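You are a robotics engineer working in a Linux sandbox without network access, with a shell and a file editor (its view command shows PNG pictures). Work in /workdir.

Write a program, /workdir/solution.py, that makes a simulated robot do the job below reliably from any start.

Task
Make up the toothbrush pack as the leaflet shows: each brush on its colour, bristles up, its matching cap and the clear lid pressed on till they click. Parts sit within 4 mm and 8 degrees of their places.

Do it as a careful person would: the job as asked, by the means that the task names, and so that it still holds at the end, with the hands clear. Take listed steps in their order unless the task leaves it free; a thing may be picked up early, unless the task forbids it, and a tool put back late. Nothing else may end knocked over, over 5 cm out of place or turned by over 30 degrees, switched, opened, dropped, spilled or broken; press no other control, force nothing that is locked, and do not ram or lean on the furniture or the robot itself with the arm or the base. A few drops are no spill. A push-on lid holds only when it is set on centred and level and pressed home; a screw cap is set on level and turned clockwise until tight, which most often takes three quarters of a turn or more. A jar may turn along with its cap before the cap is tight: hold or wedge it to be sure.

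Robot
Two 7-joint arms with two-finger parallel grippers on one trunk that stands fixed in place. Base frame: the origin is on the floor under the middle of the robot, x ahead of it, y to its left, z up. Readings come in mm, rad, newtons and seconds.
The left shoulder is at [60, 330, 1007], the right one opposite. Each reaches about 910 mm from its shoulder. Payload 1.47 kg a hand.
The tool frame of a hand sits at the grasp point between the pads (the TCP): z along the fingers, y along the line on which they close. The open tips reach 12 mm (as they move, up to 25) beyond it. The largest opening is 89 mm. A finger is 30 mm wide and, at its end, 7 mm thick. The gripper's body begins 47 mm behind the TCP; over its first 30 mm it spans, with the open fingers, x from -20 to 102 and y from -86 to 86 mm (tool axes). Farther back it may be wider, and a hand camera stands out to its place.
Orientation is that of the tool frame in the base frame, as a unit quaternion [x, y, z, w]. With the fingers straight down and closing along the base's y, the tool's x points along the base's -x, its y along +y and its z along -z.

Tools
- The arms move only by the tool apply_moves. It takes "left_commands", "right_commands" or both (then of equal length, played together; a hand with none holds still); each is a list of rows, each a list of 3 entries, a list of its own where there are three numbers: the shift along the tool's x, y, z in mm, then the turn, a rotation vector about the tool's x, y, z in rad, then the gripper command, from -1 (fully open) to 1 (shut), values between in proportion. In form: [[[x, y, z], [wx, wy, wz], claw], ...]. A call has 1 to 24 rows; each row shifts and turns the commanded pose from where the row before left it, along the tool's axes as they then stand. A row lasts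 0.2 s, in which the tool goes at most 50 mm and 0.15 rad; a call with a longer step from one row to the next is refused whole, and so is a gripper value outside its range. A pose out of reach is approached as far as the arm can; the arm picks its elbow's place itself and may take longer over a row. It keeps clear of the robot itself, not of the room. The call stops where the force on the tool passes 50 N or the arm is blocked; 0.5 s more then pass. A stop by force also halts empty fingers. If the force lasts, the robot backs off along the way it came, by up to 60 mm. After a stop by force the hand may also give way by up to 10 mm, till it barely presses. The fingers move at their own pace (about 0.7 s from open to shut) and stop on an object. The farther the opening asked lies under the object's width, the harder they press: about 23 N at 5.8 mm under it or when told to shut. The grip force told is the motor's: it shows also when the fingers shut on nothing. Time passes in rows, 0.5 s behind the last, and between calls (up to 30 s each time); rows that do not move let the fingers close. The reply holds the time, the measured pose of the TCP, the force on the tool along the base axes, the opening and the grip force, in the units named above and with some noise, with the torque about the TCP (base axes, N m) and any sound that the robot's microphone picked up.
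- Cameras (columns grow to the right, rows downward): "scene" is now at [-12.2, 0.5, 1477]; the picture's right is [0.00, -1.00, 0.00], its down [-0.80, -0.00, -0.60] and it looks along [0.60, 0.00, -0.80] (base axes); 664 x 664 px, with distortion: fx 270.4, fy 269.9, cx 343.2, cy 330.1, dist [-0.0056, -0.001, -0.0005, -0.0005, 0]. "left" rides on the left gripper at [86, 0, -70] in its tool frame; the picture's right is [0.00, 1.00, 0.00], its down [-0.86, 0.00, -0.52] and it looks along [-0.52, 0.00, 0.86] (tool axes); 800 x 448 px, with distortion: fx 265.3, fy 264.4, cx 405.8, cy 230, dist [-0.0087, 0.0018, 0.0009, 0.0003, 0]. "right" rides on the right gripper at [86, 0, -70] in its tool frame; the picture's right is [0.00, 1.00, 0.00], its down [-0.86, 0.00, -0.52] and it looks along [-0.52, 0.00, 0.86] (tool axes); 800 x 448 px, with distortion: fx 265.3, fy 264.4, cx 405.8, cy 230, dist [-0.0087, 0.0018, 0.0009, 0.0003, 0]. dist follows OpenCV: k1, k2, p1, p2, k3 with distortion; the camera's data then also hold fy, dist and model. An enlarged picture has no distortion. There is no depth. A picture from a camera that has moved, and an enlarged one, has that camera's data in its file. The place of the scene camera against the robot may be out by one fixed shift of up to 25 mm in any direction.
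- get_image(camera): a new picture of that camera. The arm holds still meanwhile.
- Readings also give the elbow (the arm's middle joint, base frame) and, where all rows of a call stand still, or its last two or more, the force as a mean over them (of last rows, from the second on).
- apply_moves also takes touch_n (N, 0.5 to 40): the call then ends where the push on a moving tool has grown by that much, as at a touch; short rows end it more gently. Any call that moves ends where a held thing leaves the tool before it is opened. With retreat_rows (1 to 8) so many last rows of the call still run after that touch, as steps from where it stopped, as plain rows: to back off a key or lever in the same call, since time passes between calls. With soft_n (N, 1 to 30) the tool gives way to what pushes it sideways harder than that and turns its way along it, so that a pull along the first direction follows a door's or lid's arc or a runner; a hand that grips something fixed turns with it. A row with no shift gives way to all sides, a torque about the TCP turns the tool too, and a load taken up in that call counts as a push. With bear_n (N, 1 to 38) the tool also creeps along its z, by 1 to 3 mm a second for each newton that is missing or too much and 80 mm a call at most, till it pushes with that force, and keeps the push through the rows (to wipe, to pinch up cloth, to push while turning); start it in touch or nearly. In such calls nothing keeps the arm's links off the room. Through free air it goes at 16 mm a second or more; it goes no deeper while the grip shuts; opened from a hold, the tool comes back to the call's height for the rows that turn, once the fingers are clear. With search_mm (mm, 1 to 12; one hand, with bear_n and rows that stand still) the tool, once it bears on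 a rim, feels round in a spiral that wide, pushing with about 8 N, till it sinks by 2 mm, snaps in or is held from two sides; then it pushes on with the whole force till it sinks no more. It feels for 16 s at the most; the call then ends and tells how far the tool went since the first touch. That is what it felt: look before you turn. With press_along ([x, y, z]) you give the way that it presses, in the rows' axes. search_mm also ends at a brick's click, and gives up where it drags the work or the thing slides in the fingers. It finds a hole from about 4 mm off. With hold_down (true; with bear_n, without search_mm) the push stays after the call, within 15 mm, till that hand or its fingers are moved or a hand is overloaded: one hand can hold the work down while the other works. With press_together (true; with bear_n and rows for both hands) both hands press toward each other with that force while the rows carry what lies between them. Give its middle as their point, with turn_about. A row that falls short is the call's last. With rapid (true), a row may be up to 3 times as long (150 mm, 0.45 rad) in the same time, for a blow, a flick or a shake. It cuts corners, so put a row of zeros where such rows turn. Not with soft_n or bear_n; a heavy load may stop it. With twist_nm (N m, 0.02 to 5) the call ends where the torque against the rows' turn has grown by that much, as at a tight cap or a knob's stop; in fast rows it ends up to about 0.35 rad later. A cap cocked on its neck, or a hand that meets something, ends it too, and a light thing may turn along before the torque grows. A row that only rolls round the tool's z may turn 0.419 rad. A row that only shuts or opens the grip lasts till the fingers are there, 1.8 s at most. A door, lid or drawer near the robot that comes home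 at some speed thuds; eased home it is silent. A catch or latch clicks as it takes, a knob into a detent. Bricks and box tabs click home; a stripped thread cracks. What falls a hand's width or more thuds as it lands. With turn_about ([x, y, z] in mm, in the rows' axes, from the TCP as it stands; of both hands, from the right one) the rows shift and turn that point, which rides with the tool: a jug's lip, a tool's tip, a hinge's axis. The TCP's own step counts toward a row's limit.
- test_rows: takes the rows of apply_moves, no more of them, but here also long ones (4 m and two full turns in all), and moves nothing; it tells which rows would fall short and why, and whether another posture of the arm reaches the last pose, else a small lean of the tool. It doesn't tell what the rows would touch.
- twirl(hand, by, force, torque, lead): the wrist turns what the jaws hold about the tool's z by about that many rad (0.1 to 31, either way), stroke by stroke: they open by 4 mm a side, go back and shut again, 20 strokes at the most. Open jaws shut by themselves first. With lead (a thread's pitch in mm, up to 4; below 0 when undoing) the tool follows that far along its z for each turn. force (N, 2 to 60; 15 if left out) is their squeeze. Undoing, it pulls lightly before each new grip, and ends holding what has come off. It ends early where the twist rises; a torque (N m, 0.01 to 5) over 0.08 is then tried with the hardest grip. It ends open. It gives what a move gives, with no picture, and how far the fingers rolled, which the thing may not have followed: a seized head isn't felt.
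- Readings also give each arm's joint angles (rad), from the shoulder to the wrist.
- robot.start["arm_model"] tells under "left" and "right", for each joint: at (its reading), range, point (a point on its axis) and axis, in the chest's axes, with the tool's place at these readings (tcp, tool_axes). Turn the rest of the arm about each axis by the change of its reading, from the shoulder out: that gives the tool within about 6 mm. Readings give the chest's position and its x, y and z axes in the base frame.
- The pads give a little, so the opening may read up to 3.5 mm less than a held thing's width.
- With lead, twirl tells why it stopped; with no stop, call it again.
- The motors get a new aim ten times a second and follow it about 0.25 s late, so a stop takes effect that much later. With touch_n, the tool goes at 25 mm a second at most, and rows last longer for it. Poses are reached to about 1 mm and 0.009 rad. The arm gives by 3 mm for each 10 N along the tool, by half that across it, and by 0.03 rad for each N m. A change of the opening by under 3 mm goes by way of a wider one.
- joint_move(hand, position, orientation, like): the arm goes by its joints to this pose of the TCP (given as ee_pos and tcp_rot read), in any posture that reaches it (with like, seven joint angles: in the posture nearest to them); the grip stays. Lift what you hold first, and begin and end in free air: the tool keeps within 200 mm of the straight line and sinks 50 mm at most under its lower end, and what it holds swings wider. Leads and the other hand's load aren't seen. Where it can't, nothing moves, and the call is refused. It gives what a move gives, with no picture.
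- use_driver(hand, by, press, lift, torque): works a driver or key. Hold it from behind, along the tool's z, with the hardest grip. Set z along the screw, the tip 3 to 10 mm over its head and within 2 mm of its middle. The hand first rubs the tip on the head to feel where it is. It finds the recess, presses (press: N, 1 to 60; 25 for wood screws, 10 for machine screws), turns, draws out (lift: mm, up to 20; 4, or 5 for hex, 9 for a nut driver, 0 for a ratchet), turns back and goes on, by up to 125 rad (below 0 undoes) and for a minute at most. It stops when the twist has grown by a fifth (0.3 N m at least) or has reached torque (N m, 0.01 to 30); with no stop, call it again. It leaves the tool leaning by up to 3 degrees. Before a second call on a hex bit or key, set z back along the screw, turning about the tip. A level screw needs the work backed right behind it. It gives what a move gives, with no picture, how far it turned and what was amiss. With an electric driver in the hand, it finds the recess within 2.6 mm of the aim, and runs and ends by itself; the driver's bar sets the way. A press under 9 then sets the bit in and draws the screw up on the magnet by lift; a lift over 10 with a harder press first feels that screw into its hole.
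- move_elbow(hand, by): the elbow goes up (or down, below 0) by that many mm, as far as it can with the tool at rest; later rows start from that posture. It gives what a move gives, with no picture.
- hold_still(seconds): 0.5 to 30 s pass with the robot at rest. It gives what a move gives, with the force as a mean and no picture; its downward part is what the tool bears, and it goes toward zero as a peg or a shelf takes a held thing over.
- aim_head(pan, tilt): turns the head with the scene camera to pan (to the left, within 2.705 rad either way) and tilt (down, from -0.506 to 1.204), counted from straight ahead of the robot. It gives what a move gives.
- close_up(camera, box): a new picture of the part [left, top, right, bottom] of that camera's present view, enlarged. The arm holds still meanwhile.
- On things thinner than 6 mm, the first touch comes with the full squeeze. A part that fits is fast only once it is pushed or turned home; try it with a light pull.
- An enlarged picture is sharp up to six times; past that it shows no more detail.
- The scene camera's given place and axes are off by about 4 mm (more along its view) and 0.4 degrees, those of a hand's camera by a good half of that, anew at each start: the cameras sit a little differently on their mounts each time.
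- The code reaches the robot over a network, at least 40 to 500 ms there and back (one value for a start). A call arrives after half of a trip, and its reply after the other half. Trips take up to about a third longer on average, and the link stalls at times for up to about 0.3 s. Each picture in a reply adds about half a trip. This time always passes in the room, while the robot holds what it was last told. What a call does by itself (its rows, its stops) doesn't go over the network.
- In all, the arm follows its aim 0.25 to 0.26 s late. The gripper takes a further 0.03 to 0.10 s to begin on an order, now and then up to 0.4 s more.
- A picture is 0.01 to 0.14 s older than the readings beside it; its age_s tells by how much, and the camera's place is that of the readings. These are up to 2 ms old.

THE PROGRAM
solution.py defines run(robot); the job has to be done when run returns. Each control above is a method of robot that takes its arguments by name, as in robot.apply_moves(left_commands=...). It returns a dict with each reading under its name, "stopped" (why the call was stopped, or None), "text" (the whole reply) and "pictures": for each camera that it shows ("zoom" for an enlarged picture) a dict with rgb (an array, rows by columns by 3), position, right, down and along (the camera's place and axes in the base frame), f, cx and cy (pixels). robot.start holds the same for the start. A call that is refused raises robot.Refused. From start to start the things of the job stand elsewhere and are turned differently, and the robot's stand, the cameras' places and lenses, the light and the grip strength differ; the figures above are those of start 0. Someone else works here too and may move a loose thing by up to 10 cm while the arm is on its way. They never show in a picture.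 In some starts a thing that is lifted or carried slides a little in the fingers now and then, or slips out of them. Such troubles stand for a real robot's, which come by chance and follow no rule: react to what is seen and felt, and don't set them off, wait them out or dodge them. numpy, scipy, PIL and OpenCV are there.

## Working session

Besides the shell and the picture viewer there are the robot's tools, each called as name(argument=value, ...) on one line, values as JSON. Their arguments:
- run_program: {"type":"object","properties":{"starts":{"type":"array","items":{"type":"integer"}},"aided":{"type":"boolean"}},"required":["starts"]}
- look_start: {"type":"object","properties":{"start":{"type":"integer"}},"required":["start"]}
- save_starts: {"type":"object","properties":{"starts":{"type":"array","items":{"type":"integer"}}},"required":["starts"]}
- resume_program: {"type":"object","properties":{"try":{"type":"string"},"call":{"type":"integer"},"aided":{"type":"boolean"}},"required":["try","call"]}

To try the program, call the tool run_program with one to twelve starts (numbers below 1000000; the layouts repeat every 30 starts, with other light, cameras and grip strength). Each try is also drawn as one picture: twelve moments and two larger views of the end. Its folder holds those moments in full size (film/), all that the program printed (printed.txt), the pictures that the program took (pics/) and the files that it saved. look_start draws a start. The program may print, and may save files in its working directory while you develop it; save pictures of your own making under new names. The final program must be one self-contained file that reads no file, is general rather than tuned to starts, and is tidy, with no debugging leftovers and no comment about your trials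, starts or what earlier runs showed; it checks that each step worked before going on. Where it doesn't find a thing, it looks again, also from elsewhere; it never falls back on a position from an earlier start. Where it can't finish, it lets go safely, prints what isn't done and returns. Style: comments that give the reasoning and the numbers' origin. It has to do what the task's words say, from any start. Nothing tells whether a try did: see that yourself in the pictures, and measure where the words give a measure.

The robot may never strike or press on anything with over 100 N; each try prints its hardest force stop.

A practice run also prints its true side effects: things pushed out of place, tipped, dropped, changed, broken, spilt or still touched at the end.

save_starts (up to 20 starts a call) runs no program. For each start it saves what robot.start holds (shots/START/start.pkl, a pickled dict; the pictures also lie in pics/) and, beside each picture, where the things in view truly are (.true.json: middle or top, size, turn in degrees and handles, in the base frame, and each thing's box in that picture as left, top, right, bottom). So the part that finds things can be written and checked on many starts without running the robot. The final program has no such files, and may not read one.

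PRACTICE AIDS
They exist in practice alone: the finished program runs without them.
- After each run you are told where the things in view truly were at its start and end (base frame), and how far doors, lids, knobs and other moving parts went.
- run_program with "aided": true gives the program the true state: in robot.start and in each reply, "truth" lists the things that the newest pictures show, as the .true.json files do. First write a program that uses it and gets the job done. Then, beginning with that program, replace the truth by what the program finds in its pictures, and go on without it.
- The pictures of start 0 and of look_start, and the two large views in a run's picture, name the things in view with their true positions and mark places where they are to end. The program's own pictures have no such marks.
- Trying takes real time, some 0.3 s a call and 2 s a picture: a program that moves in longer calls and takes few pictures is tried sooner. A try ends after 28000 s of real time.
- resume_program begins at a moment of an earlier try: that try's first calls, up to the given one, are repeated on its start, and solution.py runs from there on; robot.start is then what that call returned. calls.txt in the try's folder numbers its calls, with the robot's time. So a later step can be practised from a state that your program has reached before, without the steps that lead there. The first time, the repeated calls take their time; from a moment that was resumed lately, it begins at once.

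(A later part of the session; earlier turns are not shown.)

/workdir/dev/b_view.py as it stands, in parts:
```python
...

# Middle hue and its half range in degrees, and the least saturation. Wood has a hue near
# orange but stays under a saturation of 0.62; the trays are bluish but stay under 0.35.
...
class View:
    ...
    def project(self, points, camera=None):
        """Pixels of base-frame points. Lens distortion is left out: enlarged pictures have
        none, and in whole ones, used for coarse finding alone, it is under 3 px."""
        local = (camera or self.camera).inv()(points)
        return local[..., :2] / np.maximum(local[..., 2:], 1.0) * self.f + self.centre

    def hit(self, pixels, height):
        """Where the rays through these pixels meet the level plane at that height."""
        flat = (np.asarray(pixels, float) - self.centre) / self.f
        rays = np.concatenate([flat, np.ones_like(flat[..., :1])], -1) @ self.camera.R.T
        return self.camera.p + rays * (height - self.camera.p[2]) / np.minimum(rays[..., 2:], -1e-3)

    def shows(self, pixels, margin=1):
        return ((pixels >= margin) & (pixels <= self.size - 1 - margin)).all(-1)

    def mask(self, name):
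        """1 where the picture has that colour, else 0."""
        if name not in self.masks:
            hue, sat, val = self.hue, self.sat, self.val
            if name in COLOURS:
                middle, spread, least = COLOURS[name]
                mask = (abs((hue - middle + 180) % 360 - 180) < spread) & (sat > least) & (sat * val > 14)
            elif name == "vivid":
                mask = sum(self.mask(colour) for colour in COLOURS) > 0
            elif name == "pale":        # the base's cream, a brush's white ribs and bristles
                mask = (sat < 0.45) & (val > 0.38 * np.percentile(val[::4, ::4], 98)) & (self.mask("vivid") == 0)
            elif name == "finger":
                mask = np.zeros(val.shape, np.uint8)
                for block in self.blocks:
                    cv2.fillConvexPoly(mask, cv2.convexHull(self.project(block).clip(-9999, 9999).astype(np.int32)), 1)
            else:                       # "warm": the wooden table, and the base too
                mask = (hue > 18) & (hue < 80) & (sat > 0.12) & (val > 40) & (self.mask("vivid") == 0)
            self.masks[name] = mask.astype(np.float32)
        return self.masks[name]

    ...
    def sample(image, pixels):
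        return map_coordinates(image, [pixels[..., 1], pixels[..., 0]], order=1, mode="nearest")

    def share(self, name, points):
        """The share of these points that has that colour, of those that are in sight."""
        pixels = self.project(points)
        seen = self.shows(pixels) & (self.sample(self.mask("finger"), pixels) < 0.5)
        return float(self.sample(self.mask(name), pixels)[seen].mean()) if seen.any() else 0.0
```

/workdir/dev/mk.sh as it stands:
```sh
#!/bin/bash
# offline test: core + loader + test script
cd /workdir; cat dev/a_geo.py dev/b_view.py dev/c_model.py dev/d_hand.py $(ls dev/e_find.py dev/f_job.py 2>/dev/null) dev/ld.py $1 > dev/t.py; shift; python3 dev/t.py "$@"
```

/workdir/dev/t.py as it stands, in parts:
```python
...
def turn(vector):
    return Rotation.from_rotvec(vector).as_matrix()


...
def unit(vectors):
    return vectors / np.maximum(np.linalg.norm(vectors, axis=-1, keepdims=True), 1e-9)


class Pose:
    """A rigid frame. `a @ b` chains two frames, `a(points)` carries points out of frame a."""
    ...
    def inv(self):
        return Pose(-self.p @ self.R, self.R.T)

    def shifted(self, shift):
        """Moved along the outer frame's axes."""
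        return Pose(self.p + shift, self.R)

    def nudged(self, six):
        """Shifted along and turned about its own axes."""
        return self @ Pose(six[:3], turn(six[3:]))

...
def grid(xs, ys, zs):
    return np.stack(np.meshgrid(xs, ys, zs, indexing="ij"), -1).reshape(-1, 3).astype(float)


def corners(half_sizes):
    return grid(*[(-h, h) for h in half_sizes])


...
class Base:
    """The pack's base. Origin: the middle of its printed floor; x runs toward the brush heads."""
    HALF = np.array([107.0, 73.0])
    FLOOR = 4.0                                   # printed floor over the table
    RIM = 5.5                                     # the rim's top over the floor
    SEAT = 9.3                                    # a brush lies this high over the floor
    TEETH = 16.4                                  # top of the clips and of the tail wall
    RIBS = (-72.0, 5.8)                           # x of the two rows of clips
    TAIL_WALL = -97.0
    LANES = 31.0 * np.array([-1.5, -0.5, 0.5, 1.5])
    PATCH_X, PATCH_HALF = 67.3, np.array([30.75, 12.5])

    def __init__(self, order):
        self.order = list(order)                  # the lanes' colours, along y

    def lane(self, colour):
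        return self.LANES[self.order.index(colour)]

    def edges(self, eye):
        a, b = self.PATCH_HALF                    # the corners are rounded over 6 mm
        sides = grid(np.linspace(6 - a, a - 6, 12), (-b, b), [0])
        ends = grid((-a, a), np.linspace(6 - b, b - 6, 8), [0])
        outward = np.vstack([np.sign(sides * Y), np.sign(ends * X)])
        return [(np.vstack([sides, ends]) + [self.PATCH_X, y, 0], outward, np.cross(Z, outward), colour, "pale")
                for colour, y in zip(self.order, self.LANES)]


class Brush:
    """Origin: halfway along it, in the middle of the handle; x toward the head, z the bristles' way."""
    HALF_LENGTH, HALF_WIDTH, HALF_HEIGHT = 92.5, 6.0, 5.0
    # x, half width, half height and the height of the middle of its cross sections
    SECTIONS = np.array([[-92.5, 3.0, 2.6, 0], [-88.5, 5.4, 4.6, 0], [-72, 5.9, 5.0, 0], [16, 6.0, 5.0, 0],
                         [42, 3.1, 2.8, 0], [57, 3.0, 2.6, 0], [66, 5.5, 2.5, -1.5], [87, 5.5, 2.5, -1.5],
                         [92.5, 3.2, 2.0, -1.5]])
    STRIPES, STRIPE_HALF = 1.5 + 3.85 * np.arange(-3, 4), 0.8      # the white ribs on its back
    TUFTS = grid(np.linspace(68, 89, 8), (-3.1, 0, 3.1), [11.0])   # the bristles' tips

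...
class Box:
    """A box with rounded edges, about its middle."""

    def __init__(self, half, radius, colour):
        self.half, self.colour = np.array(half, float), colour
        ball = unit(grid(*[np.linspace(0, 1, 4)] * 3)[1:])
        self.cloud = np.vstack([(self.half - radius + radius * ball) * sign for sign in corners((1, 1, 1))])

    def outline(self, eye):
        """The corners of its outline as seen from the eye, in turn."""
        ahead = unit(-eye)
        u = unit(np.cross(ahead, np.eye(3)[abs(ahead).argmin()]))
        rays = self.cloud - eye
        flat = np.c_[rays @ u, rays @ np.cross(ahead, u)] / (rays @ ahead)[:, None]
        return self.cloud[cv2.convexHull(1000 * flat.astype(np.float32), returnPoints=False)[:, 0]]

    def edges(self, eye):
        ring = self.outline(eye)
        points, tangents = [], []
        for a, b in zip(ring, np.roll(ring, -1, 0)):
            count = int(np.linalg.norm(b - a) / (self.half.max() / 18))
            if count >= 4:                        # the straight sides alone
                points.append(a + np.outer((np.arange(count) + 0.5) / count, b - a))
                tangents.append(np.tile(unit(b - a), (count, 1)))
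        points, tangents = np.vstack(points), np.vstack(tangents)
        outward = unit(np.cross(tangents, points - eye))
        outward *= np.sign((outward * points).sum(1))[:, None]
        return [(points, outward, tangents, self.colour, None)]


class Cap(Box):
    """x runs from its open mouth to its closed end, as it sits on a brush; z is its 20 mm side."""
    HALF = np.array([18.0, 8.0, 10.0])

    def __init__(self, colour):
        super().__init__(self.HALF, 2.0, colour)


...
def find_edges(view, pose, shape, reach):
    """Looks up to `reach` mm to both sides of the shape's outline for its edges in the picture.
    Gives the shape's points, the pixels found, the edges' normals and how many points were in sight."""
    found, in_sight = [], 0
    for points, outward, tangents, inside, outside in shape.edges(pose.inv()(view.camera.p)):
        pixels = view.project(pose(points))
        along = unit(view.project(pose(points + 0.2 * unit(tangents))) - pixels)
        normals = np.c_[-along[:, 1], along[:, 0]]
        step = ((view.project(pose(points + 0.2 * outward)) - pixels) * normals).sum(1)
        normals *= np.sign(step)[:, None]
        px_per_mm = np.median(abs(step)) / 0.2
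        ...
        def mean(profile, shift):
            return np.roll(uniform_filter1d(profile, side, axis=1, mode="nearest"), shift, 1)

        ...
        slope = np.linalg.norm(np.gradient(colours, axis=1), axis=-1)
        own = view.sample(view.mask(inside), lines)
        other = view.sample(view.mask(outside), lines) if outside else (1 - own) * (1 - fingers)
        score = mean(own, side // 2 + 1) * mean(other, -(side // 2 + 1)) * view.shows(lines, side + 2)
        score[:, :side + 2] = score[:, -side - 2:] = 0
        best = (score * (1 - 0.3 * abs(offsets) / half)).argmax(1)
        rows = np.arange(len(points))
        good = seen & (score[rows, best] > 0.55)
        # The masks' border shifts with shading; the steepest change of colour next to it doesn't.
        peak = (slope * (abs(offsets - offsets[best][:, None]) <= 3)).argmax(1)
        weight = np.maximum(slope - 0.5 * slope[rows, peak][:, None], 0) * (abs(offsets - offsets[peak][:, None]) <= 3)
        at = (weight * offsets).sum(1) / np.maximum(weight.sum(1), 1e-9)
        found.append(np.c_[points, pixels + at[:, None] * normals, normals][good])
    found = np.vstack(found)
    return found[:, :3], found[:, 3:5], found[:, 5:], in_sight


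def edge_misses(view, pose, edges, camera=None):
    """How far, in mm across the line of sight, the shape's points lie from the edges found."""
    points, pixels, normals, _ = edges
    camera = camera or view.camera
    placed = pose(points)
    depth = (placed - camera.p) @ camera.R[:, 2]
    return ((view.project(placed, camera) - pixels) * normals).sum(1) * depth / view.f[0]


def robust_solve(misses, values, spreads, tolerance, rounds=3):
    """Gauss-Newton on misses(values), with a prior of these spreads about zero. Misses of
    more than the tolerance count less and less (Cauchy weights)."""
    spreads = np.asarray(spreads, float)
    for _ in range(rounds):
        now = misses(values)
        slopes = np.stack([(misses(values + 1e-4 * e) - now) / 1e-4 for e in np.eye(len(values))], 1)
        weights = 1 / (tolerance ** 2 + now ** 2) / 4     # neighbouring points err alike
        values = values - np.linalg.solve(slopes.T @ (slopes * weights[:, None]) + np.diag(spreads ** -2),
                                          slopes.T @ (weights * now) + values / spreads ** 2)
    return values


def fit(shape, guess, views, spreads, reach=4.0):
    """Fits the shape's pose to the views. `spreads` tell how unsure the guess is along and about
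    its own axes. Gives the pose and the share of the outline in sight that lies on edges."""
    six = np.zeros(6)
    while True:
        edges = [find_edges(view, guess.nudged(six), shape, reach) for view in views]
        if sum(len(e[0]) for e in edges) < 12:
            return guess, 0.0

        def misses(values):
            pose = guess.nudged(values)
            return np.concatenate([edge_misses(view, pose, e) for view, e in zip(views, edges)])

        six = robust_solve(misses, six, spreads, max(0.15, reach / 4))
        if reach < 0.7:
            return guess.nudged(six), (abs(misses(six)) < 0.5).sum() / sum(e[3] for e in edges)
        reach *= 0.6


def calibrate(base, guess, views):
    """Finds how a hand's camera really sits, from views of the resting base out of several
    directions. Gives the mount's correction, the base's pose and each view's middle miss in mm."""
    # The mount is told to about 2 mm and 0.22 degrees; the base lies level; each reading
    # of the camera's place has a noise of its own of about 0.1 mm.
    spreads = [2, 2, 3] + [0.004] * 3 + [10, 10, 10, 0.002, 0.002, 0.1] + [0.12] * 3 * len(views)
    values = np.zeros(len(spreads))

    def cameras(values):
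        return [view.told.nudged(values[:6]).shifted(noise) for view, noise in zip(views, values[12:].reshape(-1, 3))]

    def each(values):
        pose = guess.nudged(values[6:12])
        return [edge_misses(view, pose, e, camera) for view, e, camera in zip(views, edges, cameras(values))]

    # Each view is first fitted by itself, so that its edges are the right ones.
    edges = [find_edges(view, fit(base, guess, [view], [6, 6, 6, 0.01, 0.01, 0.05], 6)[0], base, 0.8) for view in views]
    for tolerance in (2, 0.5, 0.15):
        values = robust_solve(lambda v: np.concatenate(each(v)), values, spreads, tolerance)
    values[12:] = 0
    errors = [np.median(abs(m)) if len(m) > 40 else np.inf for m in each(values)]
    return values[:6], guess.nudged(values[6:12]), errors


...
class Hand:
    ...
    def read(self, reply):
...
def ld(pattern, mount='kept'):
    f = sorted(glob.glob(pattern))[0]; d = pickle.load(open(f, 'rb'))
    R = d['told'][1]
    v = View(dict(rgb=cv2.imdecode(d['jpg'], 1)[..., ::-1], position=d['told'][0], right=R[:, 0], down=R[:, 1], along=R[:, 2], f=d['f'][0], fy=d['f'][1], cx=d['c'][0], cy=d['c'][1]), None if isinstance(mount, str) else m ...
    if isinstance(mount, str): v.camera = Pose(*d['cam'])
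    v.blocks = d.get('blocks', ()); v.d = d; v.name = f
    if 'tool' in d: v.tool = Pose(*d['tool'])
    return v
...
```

View /workdir/m1.png

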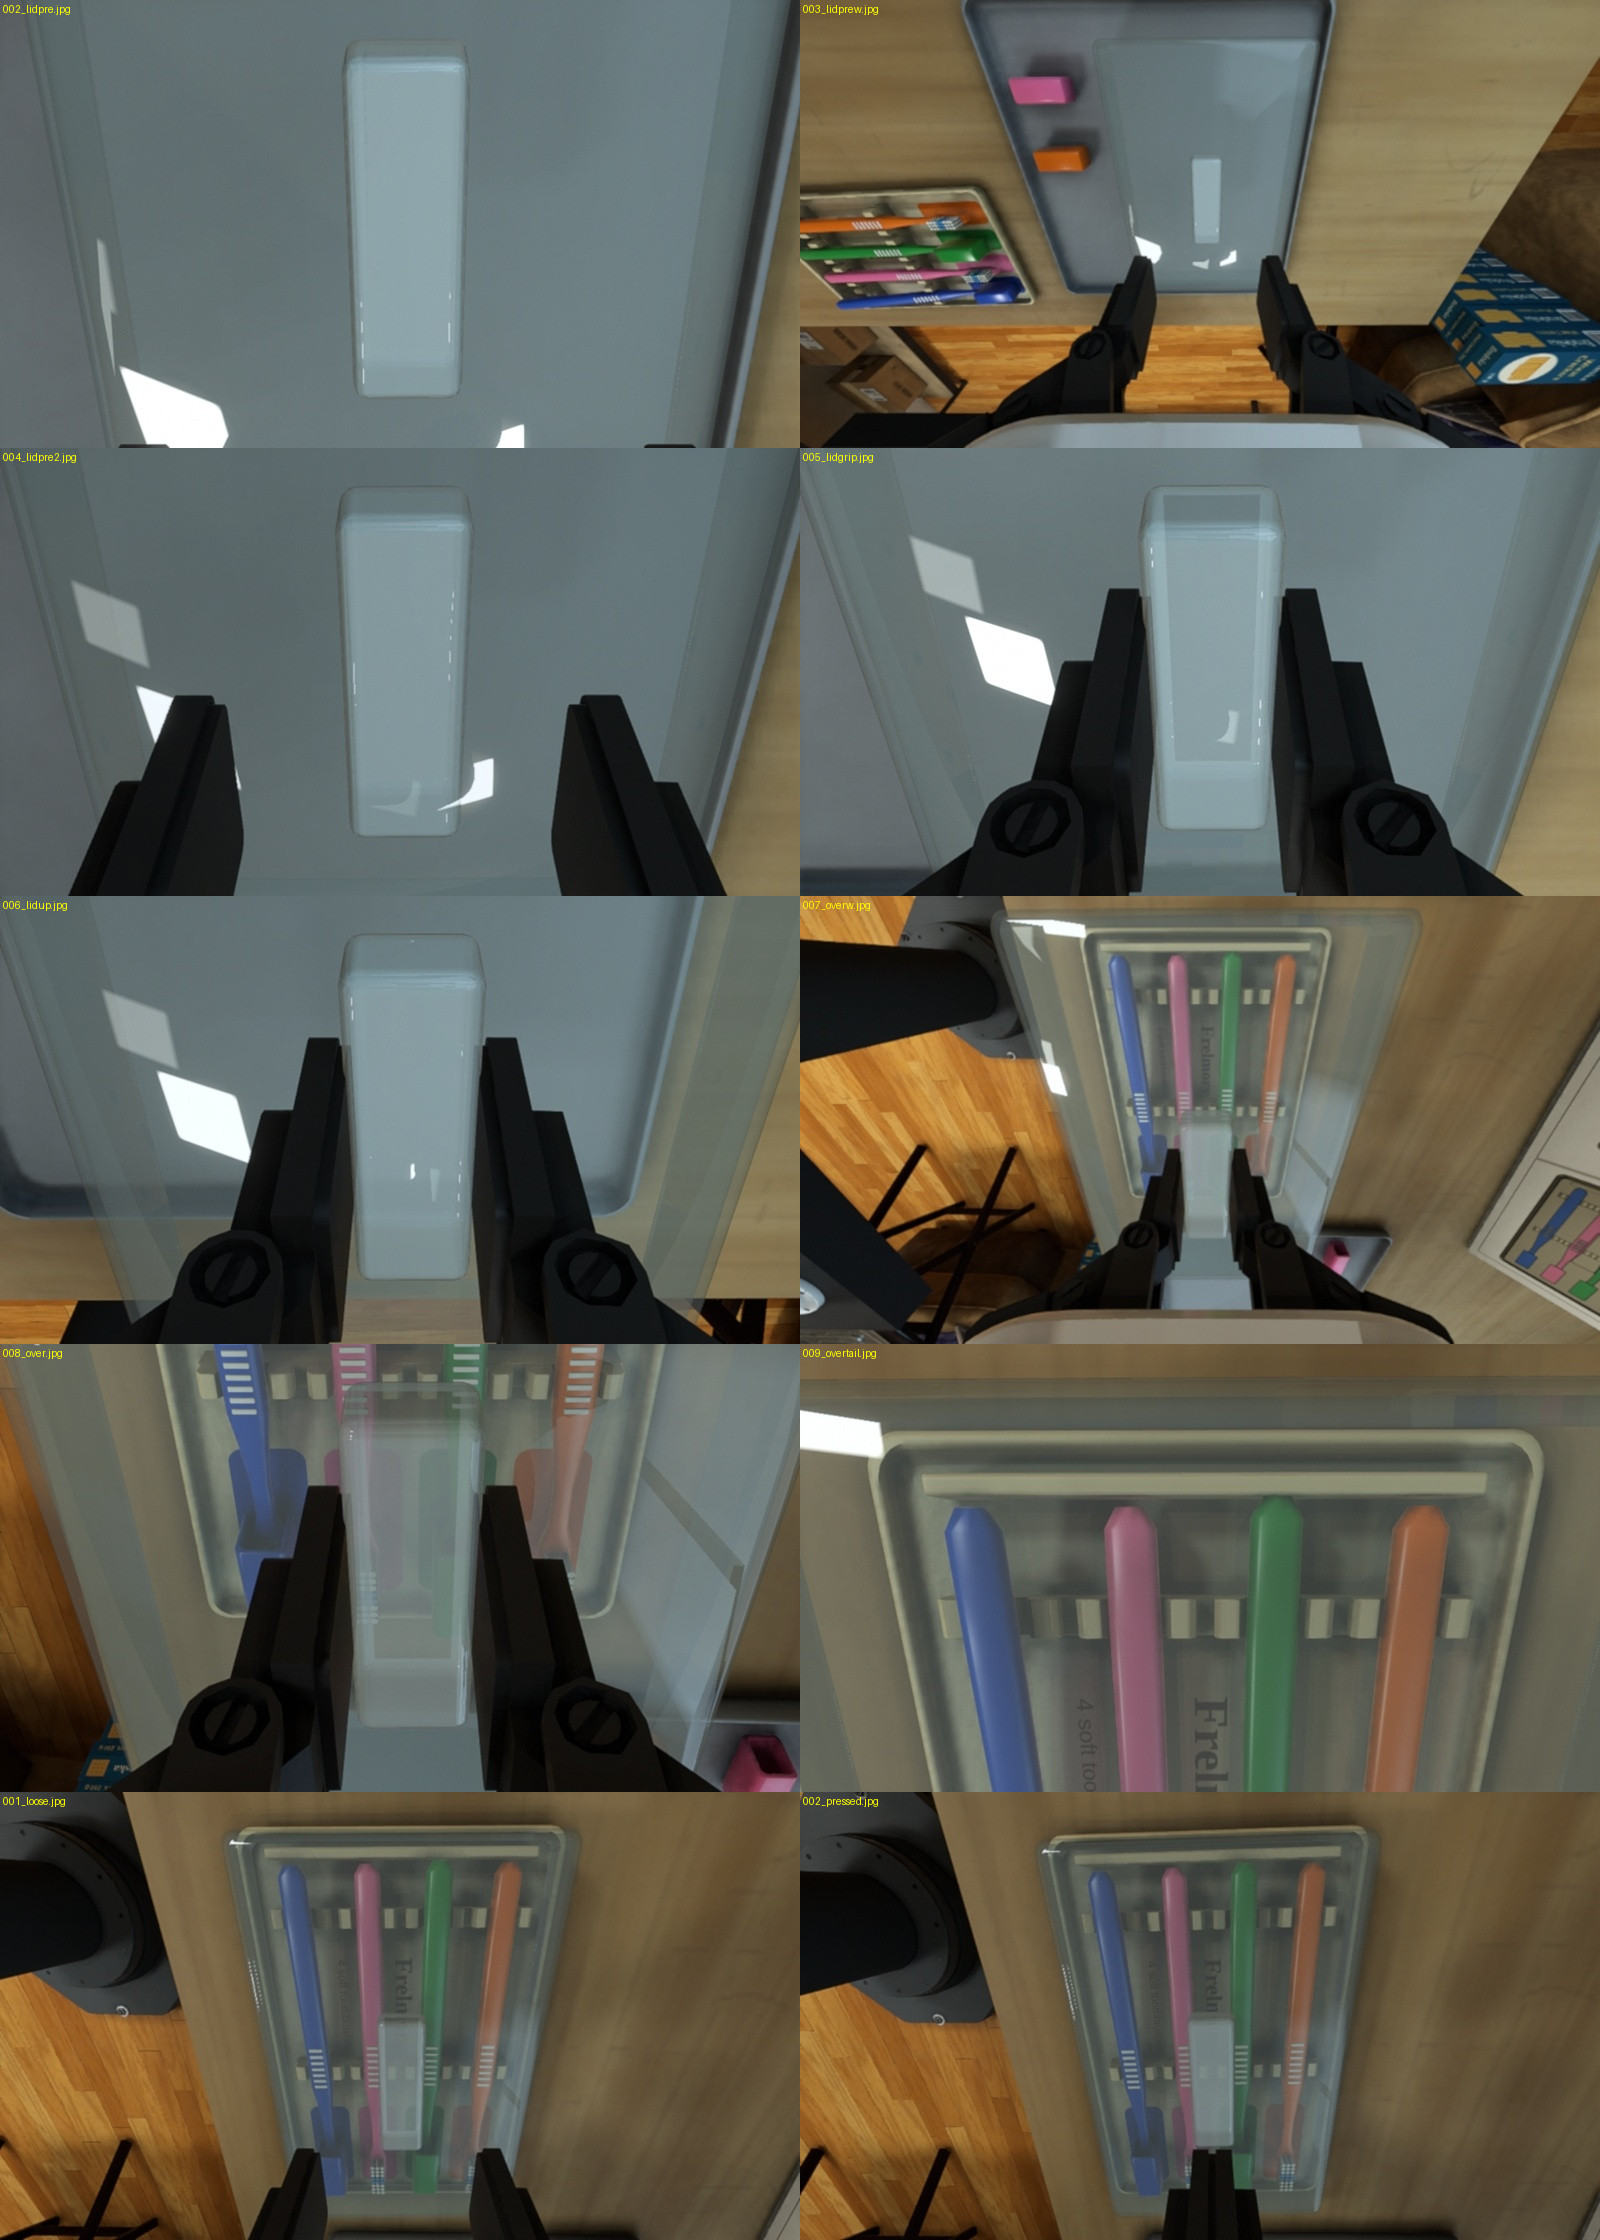

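```bash
cd /workdir && mkdir -p old && cp dev/[a-d]_*.py old/ && python3 - <<'EOF'
s = open('dev/b_view.py').read()
a = s.index('            elif name == "finger":'); b = s.index('            self.masks[name] =')
s = s[:a] + '''            elif name == "clear":       # the lid's handle: brighter than round it, and under 36 mm wide
                width = int(36 * self.f[0] / (self.camera.p[2] - TABLE - 50)) | 1
                light = self.smooth[..., 2]
                around = cv2.morphologyEx(light, cv2.MORPH_OPEN, cv2.getStructuringElement(cv2.MORPH_ELLIPSE, (width, width)))
                mask = (light > 1.11 * around) & (sat < 0.35)
            else:                       # "finger"
                mask = np.zeros(val.shape, np.uint8)
                for block in self.blocks:
                    cv2.fillConvexPoly(mask, cv2.convexHull(self.project(block).clip(-9999, 9999).astype(np.int32)), 1)
''' + s[b:]
a = s.index('    def hit('); b = s.index('    def shows(')
s = s[:a] + s[b:]
a = s.index('    def share(')
s = s[:a] + '''    def at(self, image, points):
        """An image's values at base-frame points, and which of these are in sight."""
        pixels = self.project(points)
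        return self.sample(image, pixels), self.shows(pixels) & (self.sample(self.mask("finger"), pixels) < 0.5)
'''
s = s.replace('''# Middle hue and''', '''TABLE = 740.0   # a table's usual height: aims the first looks, until a touch has measured it

# Middle hue and''')
open('dev/b_view.py', 'w').write(s)
EOF
cat > dev/c_model.py <<'EOF'

# ---------------------------------------------------------------- the parts
# All sizes were measured on enlarged hand-camera pictures. Each shape tells, in its own frame:
#   anchor, stencil  for finding it in a wide view: a point on a colour, and groups of points
#                    that have (1) or have not (0) a colour;
#   edges(eye)       for measuring it: groups of (points, outward directions, tangents, the colour
#                    inside, the colour outside or None for any other);
#   marks            white patterns on it, as (middle, pattern).

CELL = 0.2                                        # the size of a pattern's cells


def pattern(middles, half, margin):
    """White boxes of that half size at these middles, as (their common middle, picture)."""
    middle = middles.mean(0)
    xs, ys = (CELL * np.arange(-n, n + 1) for n in ((np.ptp(middles, axis=0)[:2] / 2 + half + margin) / CELL).astype(int))
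    cells = grid(xs, ys, [0])[:, None, :2] + (middle - middles)[:, :2]
    white = (abs(cells) < half).all(-1).any(-1).reshape(len(xs), len(ys))
    return middle, cv2.GaussianBlur(white.astype(np.float32), (0, 0), 1.5)


class Base:
    """The pack's base. Origin: the middle of its printed floor; x runs toward the brush heads."""
    HALF = np.array([107.0, 73.0, 0.0])
    FLOOR = 4.0                                   # the printed floor over the table
    SEAT = 9.3                                    # the clips carry a brush this high over the floor
    BARE_X = (-33.0, 38.0)                        # a finger fits between and before the rows of clips
    LANES = {"blue": -46.5, "pink": -15.5, "green": 15.5, "orange": 46.5}     # y, as on the leaflet
    PATCH_X, PATCH_HALF = 67.3, np.array([30.75, 12.5])
    name, height, marks = "base", FLOOR, []

    def __init__(self):
        self.extent = corners((45, 72, 0)) + self.PATCH_X * X
        self.anchor = "green", np.array([self.PATCH_X - 20, self.LANES["green"], 0])
        # Bristles may hide a patch's far half.
        self.stencil = [(colour, grid((42, 49, 56), y + np.array([-8, 0, 8]), [0]), 1) for colour, y in self.LANES.items()]
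        self.stencil += [("vivid", grid((42, 66, 92), [y], [0]), 0) for y in (-66, 66)]
        self.stencil += [("vivid", grid([31], (-56, -37, -25, -6, 6, 25, 37, 56), [0]), 0),
                         ("vivid", grid([92], (-56, -37, -25, -6, 6, 25, 37, 56), [0]), 1)]

    def edges(self, eye):
        a, b = self.PATCH_HALF                    # the corners are rounded over 6 mm
        sides = grid(np.linspace(6 - a, a - 6, 12), (-b, b), [0])
        ends = grid((-a, a), np.linspace(6 - b, b - 6, 8), [0])
        outward = np.vstack([np.sign(sides * Y), np.sign(ends * X)])
        return [(np.vstack([sides, ends]) + [self.PATCH_X, y, 0], outward, np.cross(Z, outward), colour, "pale")
                for colour, y in self.LANES.items()]


class Brush:
    """Origin: halfway along it, in the middle of the handle; x toward the head, z the bristles' way."""
    HALF = np.array([92.5, 6.0, 5.0])
    # x, half width, half height and the height of the middle of its cross sections
    SECTIONS = np.array([[-92.5, 3.0, 2.6, 0], [-88.5, 5.4, 4.6, 0], [-72, 5.9, 5.0, 0], [16, 6.0, 5.0, 0],
                         [42, 3.1, 2.8, 0], [57, 3.0, 2.6, 0], [66, 5.5, 2.5, -1.5], [87, 5.5, 2.5, -1.5],
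                         [92.5, 3.2, 2.0, -1.5]])
    # Seven white ribs on the bristles' side of the handle, and the tips of the white tufts.
    RIBS = pattern(grid(1.5 + 3.85 * np.arange(-3, 4), [0], [5.0]), np.array([0.8, 3.6]), np.array([5.0, 1.2]))
    TUFTS = pattern(grid(np.delete(np.linspace(68, 89, 8), (3, 4)), (-3.1, 0, 3.1), [11.0]), np.array([1.2, 1.2]), 1.5)
    height, marks = 20.0, [RIBS, TUFTS]

    def __init__(self, colour):
        self.colour, self.name = colour, f"{colour} brush"
        self.extent = corners((108, 25, 10))
        self.anchor = colour, -45 * X
        self.stencil = [(colour, grid(np.linspace(-86, -16, 11), (-2, 2), [0]), 1),
                        (colour, grid(np.linspace(18, 60, 8), [0], [0]), 1),
                        (colour, grid(np.linspace(-85, 15, 8), (-12, 12), [0]), 0),
                        (colour, grid((-100, -106), (-3, 0, 3), [0]), 0),
                        (colour, grid(np.linspace(-80, 60, 11), (-7, 7), [0])[10:], 0)]

    def rings(self, xs):
        angle = np.linspace(0, 2 * np.pi, 48, endpoint=False)
        # The sections are rounded rectangles: superellipses of the third power.
        c, s = (np.sign(v) * abs(v) ** (2 / 3) for v in (np.cos(angle), np.sin(angle)))
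        w, h, m = (np.interp(xs, self.SECTIONS[:, 0], column)[:, None] for column in self.SECTIONS.T[1:])
        return np.stack([xs[:, None] + 0 * c, w * c, m + h * s], -1)

    def edges(self, eye):
        xs = np.arange(-91.0, 65, 2.0)            # farther on the bristles hide the outline
        rays = self.rings(xs) - eye
        across = unit(np.cross(X, -eye))
        bearing = (rays @ across) / (rays @ unit(-eye * (Y + Z)))
        groups = []
        for side in (-1, 1):
            line = self.rings(xs)[np.arange(len(xs)), (side * bearing).argmax(1)]
            groups.append((line, np.tile(side * across, (len(xs), 1)), np.gradient(line, axis=0), self.colour, None))
        tail = self.rings(-self.HALF[:1])[0]
        rays = tail - eye
        last = tail[(rays[:, 0] / (rays @ unit(-eye * (Y + Z)))).argmin()]
        tail = last - (last @ across) * across + np.outer(np.linspace(-1, 1, 5), across)
        groups.append((tail, np.tile(-X, (5, 1)), np.tile(across, (5, 1)), self.colour, None))
        return groups


class Box:
    """A box with rounded edges, about its middle."""
    marks = []

    def __init__(self, half, radius, colour, gap):
        self.half, self.colour = np.array(half, float), colour
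        ball = unit(grid(*[np.linspace(0, 1, 4)] * 3)[1:])
        self.cloud = np.vstack([(self.half - radius + radius * ball) * sign for sign in corners((1, 1, 1))])
        self.extent = corners(self.half + 16)
        self.anchor = colour, np.zeros(3)
        xs, ys = (np.linspace(3 - h, h - 3, n) for h, n in zip(self.half, (7, 3)))
        self.stencil = [(colour, grid(xs, ys, [0]), 1)]
        for side in (-1, 1):                      # `gap` allows for what a slanted view shows of its sides
            self.stencil += [(colour, grid(xs, [side * (self.half[1] + gap)], [0]), 0),
                             (colour, grid([side * (self.half[0] + gap)], ys, [0]), 0)]

    def edges(self, eye):
        ahead = unit(-eye)
        u = unit(np.cross(ahead, np.eye(3)[abs(ahead).argmin()]))
        rays = self.cloud - eye
        flat = np.c_[rays @ u, rays @ np.cross(ahead, u)] / (rays @ ahead)[:, None]
        outline = self.cloud[cv2.convexHull(1000 * flat.astype(np.float32), returnPoints=False)[:, 0]]
        groups = []
        for a, b in zip(outline, np.roll(outline, -1, 0)):
            count = int(np.linalg.norm(b - a) / (self.half.max() / 24))
            if count >= 6:                        # the straight sides alone
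                points = a + np.outer((np.arange(count) + 0.5) / count, b - a)
                outward = unit(np.cross(b - a, a - eye))
                outward *= np.sign(outward @ a)
                groups.append((points, np.tile(outward, (count, 1)), np.tile(b - a, (count, 1)), self.colour, None))
        return groups


class Cap(Box):
    """x runs from its open mouth to its closed end, as it sits on a brush; z is its 20 mm side."""
    HALF = np.array([18.0, 8.0, 10.0])
    height = 14.0

    def __init__(self, colour):
        super().__init__(self.HALF, 2.0, colour, 9)
        self.name = f"{colour} cap"


class Handle(Box):
    """The bar on top of the lid: the one part of the clear lid that shows well."""
    HALF = np.array([35.0, 11.0, 8.0])
    TOP = 50.0                                    # over the lid's lower edge
    name, height = "lid", 48.0

    def __init__(self):
        super().__init__(self.HALF, 3.0, "clear", 7)


# ---------------------------------------------------------------- finding and measuring

FAR = 870.0     # the hands work up to this x; the leaflet, with its pictures of the parts, stands beyond


def spot(shape, views, table):
    """Looks for the shape, lying level, all over the table. Gives its rough pose, or None."""
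    xs, ys = np.arange(360, FAR + 110, 2.0), np.arange(-660, 660, 2.0)
    cells = grid(xs, ys, [table + shape.height])
    layers = {}
    for name in {group[0] for group in shape.stencil}:
        values, seen = np.transpose([view.at(view.mask(name), cells) for view in views], (1, 0, 2))
        # What no picture shows counts half.
        layers[name] = (((values * seen).sum(0) + 0.005) / (seen.sum(0) + 0.01)).reshape(len(xs), len(ys))
    anchors = cells[(layers[shape.anchor[0]].ravel() > 0.7) & (cells[:, 0] < FAR)]
    best, found = 0.3, None                       # true finds score over 0.5, others under 0.2
    for yaw in np.radians(np.arange(0, 360, 3)):
        R, places, scores = turn(yaw * Z), anchors, np.ones(len(anchors))
        for name, points, wanted in shape.stencil:
            at = places[:, None] + (points - shape.anchor[1]) @ R.T
            i, j = (np.clip(np.rint((at[..., k] - axis[0]) / 2).astype(int), 0, len(axis) - 1) for k, axis in enumerate((xs, ys)))
            scores = scores * (1 - abs(layers[name][i, j] - wanted)).mean(1)
            places, scores = places[scores > best], scores[scores > best]
        if len(places):
            best, found = scores.max(), Pose(places[scores.argmax()] - R @ shape.anchor[1], R)
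    spot.best = best
    return found


def find_mark(view, pose, mark, reach):
    """Looks for a white pattern up to `reach` mm from where the pose has it. Gives its pixel
    and how like the pattern the picture is there (1 at most; 0 if it is out of sight)."""
    middle, picture = mark
    pad = int(reach / CELL) + 3
    xs, ys = (CELL * np.arange(-(n // 2 + pad), n // 2 + pad + 1) for n in picture.shape)
    white, seen = view.at(view.smooth.min(-1), pose(middle + grid(xs, ys, [0])))
    if seen.reshape(len(xs), -1)[pad:-pad, pad:-pad].mean() < 0.8:
        return None, 0.0
    likeness = cv2.matchTemplate(white.reshape(len(xs), -1), picture, cv2.TM_CCOEFF_NORMED)
    i, j = np.unravel_index(likeness.argmax(), likeness.shape)
    return view.project(pose(middle + CELL * np.array([i - pad, j - pad, 0]))), likeness[i, j]


def find_edges(view, pose, shape, reach):
    """Looks up to `reach` mm to both sides of the shape's outline for its edges in the picture.
    Gives the shape's points, the pixels found, the edges' normals and how many points were in sight."""
    found, in_sight = [], 0
    for points, outward, tangents, inside, outside in shape.edges(pose.inv()(view.camera.p)):
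        pixels = view.project(pose(points))
        along = unit(view.project(pose(points + 0.2 * unit(tangents))) - pixels)
        normals = np.c_[-along[:, 1], along[:, 0]]
        step = ((view.project(pose(points + 0.2 * outward)) - pixels) * normals).sum(1)
        normals *= np.sign(step)[:, None]
        px_per_mm = np.median(abs(step)) / 0.2
        side = int(np.clip(px_per_mm, 2, 8))      # each side of an edge is judged over about 1 mm
        half = int(np.ceil(reach * px_per_mm)) + side + 3
        offsets = np.arange(-half, half + 1.0)
        lines = pixels[:, None] + offsets[None, :, None] * normals[:, None]
        fingers = view.sample(view.mask("finger"), lines)
        seen = view.shows(pixels, side + 3) & (fingers[:, half - side:half + side + 1].mean(1) < 0.4)
        in_sight += seen.sum()

        def beside(profile, way):
            return np.roll(uniform_filter1d(profile, side, axis=1, mode="nearest"), -way * (side // 2 + 1), 1)

        colours = np.stack([view.sample(view.smooth[..., c], lines) for c in range(3)], -1)
        if inside == "clear":                     # a faint edge: a step down by a tenth in brightness
            colours = uniform_filter1d(colours, 5, axis=0, mode="nearest")
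            light = np.log(colours.sum(-1) + 1)
            score = np.tanh((beside(light, -1) - beside(light, 1)) / 0.08) * (1 - beside(fingers, 1))
        else:
            own = view.sample(view.mask(inside), lines)
            other = view.sample(view.mask(outside), lines) if outside else (1 - own) * (1 - fingers)
            score = beside(own, -1) * beside(other, 1)
        score *= view.shows(lines, side + 2)
        score[:, :side + 2] = score[:, -side - 2:] = 0
        best = (score * (1 - 0.3 * abs(offsets) / half)).argmax(1)
        rows = np.arange(len(points))
        good = seen & (score[rows, best] > 0.55)
        # The masks' border shifts with shading; the steepest change of colour next to it doesn't.
        slope = np.linalg.norm(np.gradient(colours, axis=1), axis=-1)
        peak = (slope * (abs(offsets - offsets[best][:, None]) <= 3)).argmax(1)
        weight = np.maximum(slope - 0.5 * slope[rows, peak][:, None], 0) * (abs(offsets - offsets[peak][:, None]) <= 3)
        at = (weight * offsets).sum(1) / np.maximum(weight.sum(1), 1e-9)
        found.append(np.c_[points, pixels + at[:, None] * normals, normals][good])
    for mark in shape.marks:                      # a mark counts as eight edge points each way
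        pixel, likeness = find_mark(view, pose, mark, reach + 0.5)
        if likeness > LIKE:
            found += [np.tile(np.r_[mark[0], pixel, normal], (8, 1)) for normal in np.eye(2)]
            in_sight += 16
    found = np.vstack(found)
    return found[:, :3], found[:, 3:5], found[:, 5:], in_sight


LIKE = 0.55


def edge_misses(view, pose, edges, camera=None):
    """How far, in mm across the line of sight, the shape's points lie from the edges found."""
    points, pixels, normals, _ = edges
    camera = camera or view.camera
    placed = pose(points)
    depth = (placed - camera.p) @ camera.R[:, 2]
    return ((view.project(placed, camera) - pixels) * normals).sum(1) * depth / view.f[0]


def robust_solve(misses, values, spreads, tolerance, rounds=3):
    """Gauss-Newton on misses(values), with a prior of these spreads about zero. Misses of
    more than the tolerance count less and less (Cauchy weights)."""
    spreads = np.asarray(spreads, float)
    for _ in range(rounds):
        now = misses(values)
        slopes = np.stack([(misses(values + 1e-4 * e) - now) / 1e-4 for e in np.eye(len(values))], 1)
        weights = 1 / (tolerance ** 2 + now ** 2) / 4     # neighbouring points err alike
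        values = values - np.linalg.solve(slopes.T @ (slopes * weights[:, None]) + np.diag(spreads ** -2),
                                          slopes.T @ (weights * now) + values / spreads ** 2)
    return values


def fit(shape, guess, views, spreads, reach=4.0):
    """Fits the shape's pose to the views. `spreads` tell how unsure the guess is along and about
    its own axes. Gives the pose and the share of the outline in sight that lies on edges."""
    six = np.zeros(6)
    while True:
        edges = [find_edges(view, guess.nudged(six), shape, reach) for view in views]
        if min(len(e[0]) for e in edges) < 12:
            return guess, 0.0

        def misses(values):
            pose = guess.nudged(values)
            return np.concatenate([edge_misses(view, pose, e) for view, e in zip(views, edges)])

        six = robust_solve(misses, six, spreads, max(0.15, reach / 4))
        if reach < 0.7:
            return guess.nudged(six), (abs(misses(six)) < 0.5).sum() / sum(e[3] for e in edges)
        reach *= 0.6


def calibrate(base, guess, views):
    """Finds how a hand's camera really sits, from views of the resting base out of several
    directions. Gives the mount's correction, the base's pose and each view's middle miss in mm."""
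    # The mount is told to about 2 mm and 0.22 degrees; the base lies level, at the height that was
    # felt; each reading of the camera's place has a noise of its own of about 0.1 mm.
    spreads = [2, 2, 3] + [0.004] * 3 + [10, 10, 0.1, 0.001, 0.001, 0.1] + [0.12] * 3 * len(views)
    values = np.zeros(len(spreads))

    def cameras(values):
        return [view.told.nudged(values[:6]).shifted(noise) for view, noise in zip(views, values[12:].reshape(-1, 3))]

    def each(values):
        pose = guess.nudged(values[6:12])
        return [edge_misses(view, pose, e, camera) for view, e, camera in zip(views, edges, cameras(values))]

    # Each view is first fitted by itself, so that its edges are the right ones.
    edges = [find_edges(view, fit(base, guess, [view], [6, 6, 6, 0.01, 0.01, 0.05], 8)[0], base, 0.8) for view in views]
    for tolerance in (2, 0.5, 0.15):
        values = robust_solve(lambda v: np.concatenate(each(v)), values, spreads, tolerance)
    values[12:] = 0
    errors = [np.median(abs(m)) if len(m) > 40 else np.inf for m in each(values)]
    return values[:6], guess.nudged(values[6:12]), errors
EOF
cat > dev/m7.py <<'EOF'
def tru(vs, name):
    for v in vs:
        for t in v.d['truth'] or []:
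            if t['name'] == name: return t
for d in sorted(glob.glob('runs/019_*')) + sorted(glob.glob('runs/018_*')):
    vs = [ld(d + '/*survey' + s + '.pkl') for s in ('left', 'right')]
    out = []; t0 = time.time()
    for shape, name, dy, per in [(Base(), 'toothbrush pack base', 0, 360)] + [(Brush(c), c + ' toothbrush', 90, 360) for c in Base.LANES] + [(Cap(c), c + ' brush cap', 90, 180) for c in Base.LANES] + [(Handle(), 'pack lid', 0, 180)]:
        p = spot(shape, vs, 740.); t = tru(vs, name)
        if p is None or t is None: out.append('   --none--  '); continue
        e = np.linalg.norm(p.p[:2] - t['centre'][:2]); a = (np.degrees(p.yaw) - t['yaw'] - dy + per / 2) % per - per / 2
        out.append(f'{spot.best:.2f}/{e:3.0f}/{a:4.0f}')
    print(d[-7:], ' '.join(out), f'{time.time() - t0:.1f}s')
EOF
dev/mk.sh dev/m7.py
```

```text
start10 0.63/  4/   0 0.89/  6/   1 0.68/  4/   1 0.98/  7/   1 0.82/  8/   1 0.98/  2/  -6 0.98/  2/ -15 0.98/  2/ -15 0.98/  2/  -6 0.81/  5/  -6 9.6s
start11 0.85/  1/   1 0.89/  1/   2 0.69/  5/   2 0.93/  2/   2 0.80/  4/  -1 0.98/  2/ -12 0.98/  2/ -15 0.98/  5/ -15 0.97/  1/   0 0.69/632/  81 6.0s
start12 0.86/  3/   0 0.95/  3/  -1 0.69/  3/  -1 0.98/  0/  -1 0.87/  3/  -1 0.98/  2/ -12 0.98/  3/ -15 0.98/  2/ -15 0.98/  1/  -6 0.97/  2/   0 8.9s
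start13 0.87/  2/  -1 0.95/  1/   0 0.72/  8/   0 0.91/  1/   0 0.86/  4/   0 0.98/  2/  -6 0.98/  4/ -18 0.98/  4/  -6 0.97/  5/  -6 0.98/  3/   0 9.6s
start14 0.93/  3/   1 0.92/  5/   0 0.74/  3/   0 0.95/  5/   0 0.72/  3/   0 0.98/  4/  -6 0.98/  4/ -15 0.98/  4/ -15 0.96/  5/  -6 0.77/606/ -81 8.9s
start15 0.93/  1/   0 0.71/  6/   0 0.61/  6/   3 0.56/ 11/   3 0.68/  6/   0 0.98/  2/  -7 0.98/  1/ -16 0.98/  2/ -16 0.97/  1/  -4 0.75/  4/  -1 8.5s
start16 0.96/  6/  -2 0.95/  5/   0 0.69/  1/   0 0.92/  2/   0 0.87/  3/   0 0.98/  2/ -15 0.98/  4/ -15 0.98/  3/ -15 0.94/  1/   0 0.75/598/ -84 8.8s
start17 0.93/  2/   0 0.96/  4/  -1 0.68/  6/  -1 0.93/  4/  -1 0.85/  3/  -1 0.98/  4/  -6 0.98/  2/ -12 0.98/  3/  -6 0.98/  4/  -6 0.93/  9/   6 10.4s
start18 0.97/  2/   1 0.93/  3/  -1 0.59/  3/   2 0.86/  3/  -1 0.80/  4/  -1 0.98/  3/  -6 0.98/  2/ -15 0.98/  1/ -15 0.98/  4/  -6 0.98/  4/   0 7.9s
start19 0.97/  3/   0 0.96/  2/  -1 0.61/  3/  -1 0.85/  2/  -1 0.79/  3/   2 0.98/  3/  -6 0.98/  2/ -15 0.98/  4/ -15 0.98/  1/   0 0.73/634/ -87 9.9s
_start0 0.84/  2/   3 0.93/  3/   0 0.67/  3/   0 0.94/  1/   0 0.81/  1/   0 0.98/  2/  -6 0.98/  2/ -18 0.98/  4/  -6 0.98/  5/   0 0.80/623/ -90 7.3s
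_start1 0.87/  4/   0 0.98/  4/   0 0.79/  3/   0 0.96/  4/   0 0.84/  4/   0 0.98/  1/  -6 0.98/  2/ -18 0.98/  2/ -12 0.96/  1/   0 0.79/637/ -87 8.0s
_start2 0.88/  0/   0 0.96/  4/  -1 0.62/  5/  -1 0.30/461/-178 0.89/  6/  -1 0.98/  4/  -6 0.98/  2/ -12 0.98/  1/  -6 0.87/  4/ -24 0.83/640/ -84 9.4s
_start3 0.92/  2/   0 0.89/  3/   1 0.76/  1/  -2 0.97/  2/  -2 0.72/  3/   1 0.98/  1/  -6 0.98/  2/ -18 0.98/  2/  -6 0.98/  1/   0 0.94/  4/   0 9.6s
_start4 0.87/  4/  -2 0.92/  1/  -1 0.61/  5/  -1 0.62/  3/   2 0.81/  0/   2 0.98/  4/ -15 0.93/  6/   0 0.98/  3/  -6 0.95/366/  -9 0.84/635/  81 8.5s
_start5 0.86/  3/   0 0.90/  5/   0 0.72/  5/   0 0.89/  8/   0 0.88/  2/   0 0.98/  6/  -8 0.79/626/  28 0.98/  4/  -5 0.82/597/ -17 0.83/657/  88 10.4s
_start6 0.95/  1/  -2 0.97/  2/   1 0.56/  6/   1 0.90/  3/   1 0.81/  6/   1 0.98/  4/  -6 0.98/  2/ -12 0.98/  5/  -6 0.98/  2/  -6 0.92/  5/  -3 8.9s
_start7 0.93/  3/  -0 0.98/  1/  -1 0.73/  5/  -1 0.90/  6/   2 0.80/  2/  -1 0.98/  5/  -6 0.98/  2/ -15 0.98/  4/ -15 0.97/  2/  -6 0.84/625/  75 8.0s
_start8 0.96/  3/  -2 0.97/  0/   1 0.62/  4/  -2 0.93/  2/  -2 0.80/  3/   1 0.98/  4/  -6 0.98/  5/ -15 0.98/  4/ -15 0.98/  2/  -6 0.98/  4/   0 8.4s
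_start9 0.89/  1/  -1 0.97/  3/   0 0.53/  4/   0 0.91/  4/   0 0.87/  1/   0 0.98/  5/  -6 0.98/  5/ -12 0.98/  3/  -6 0.98/  3/  -6 0.84/618/ -54 8.4s
```

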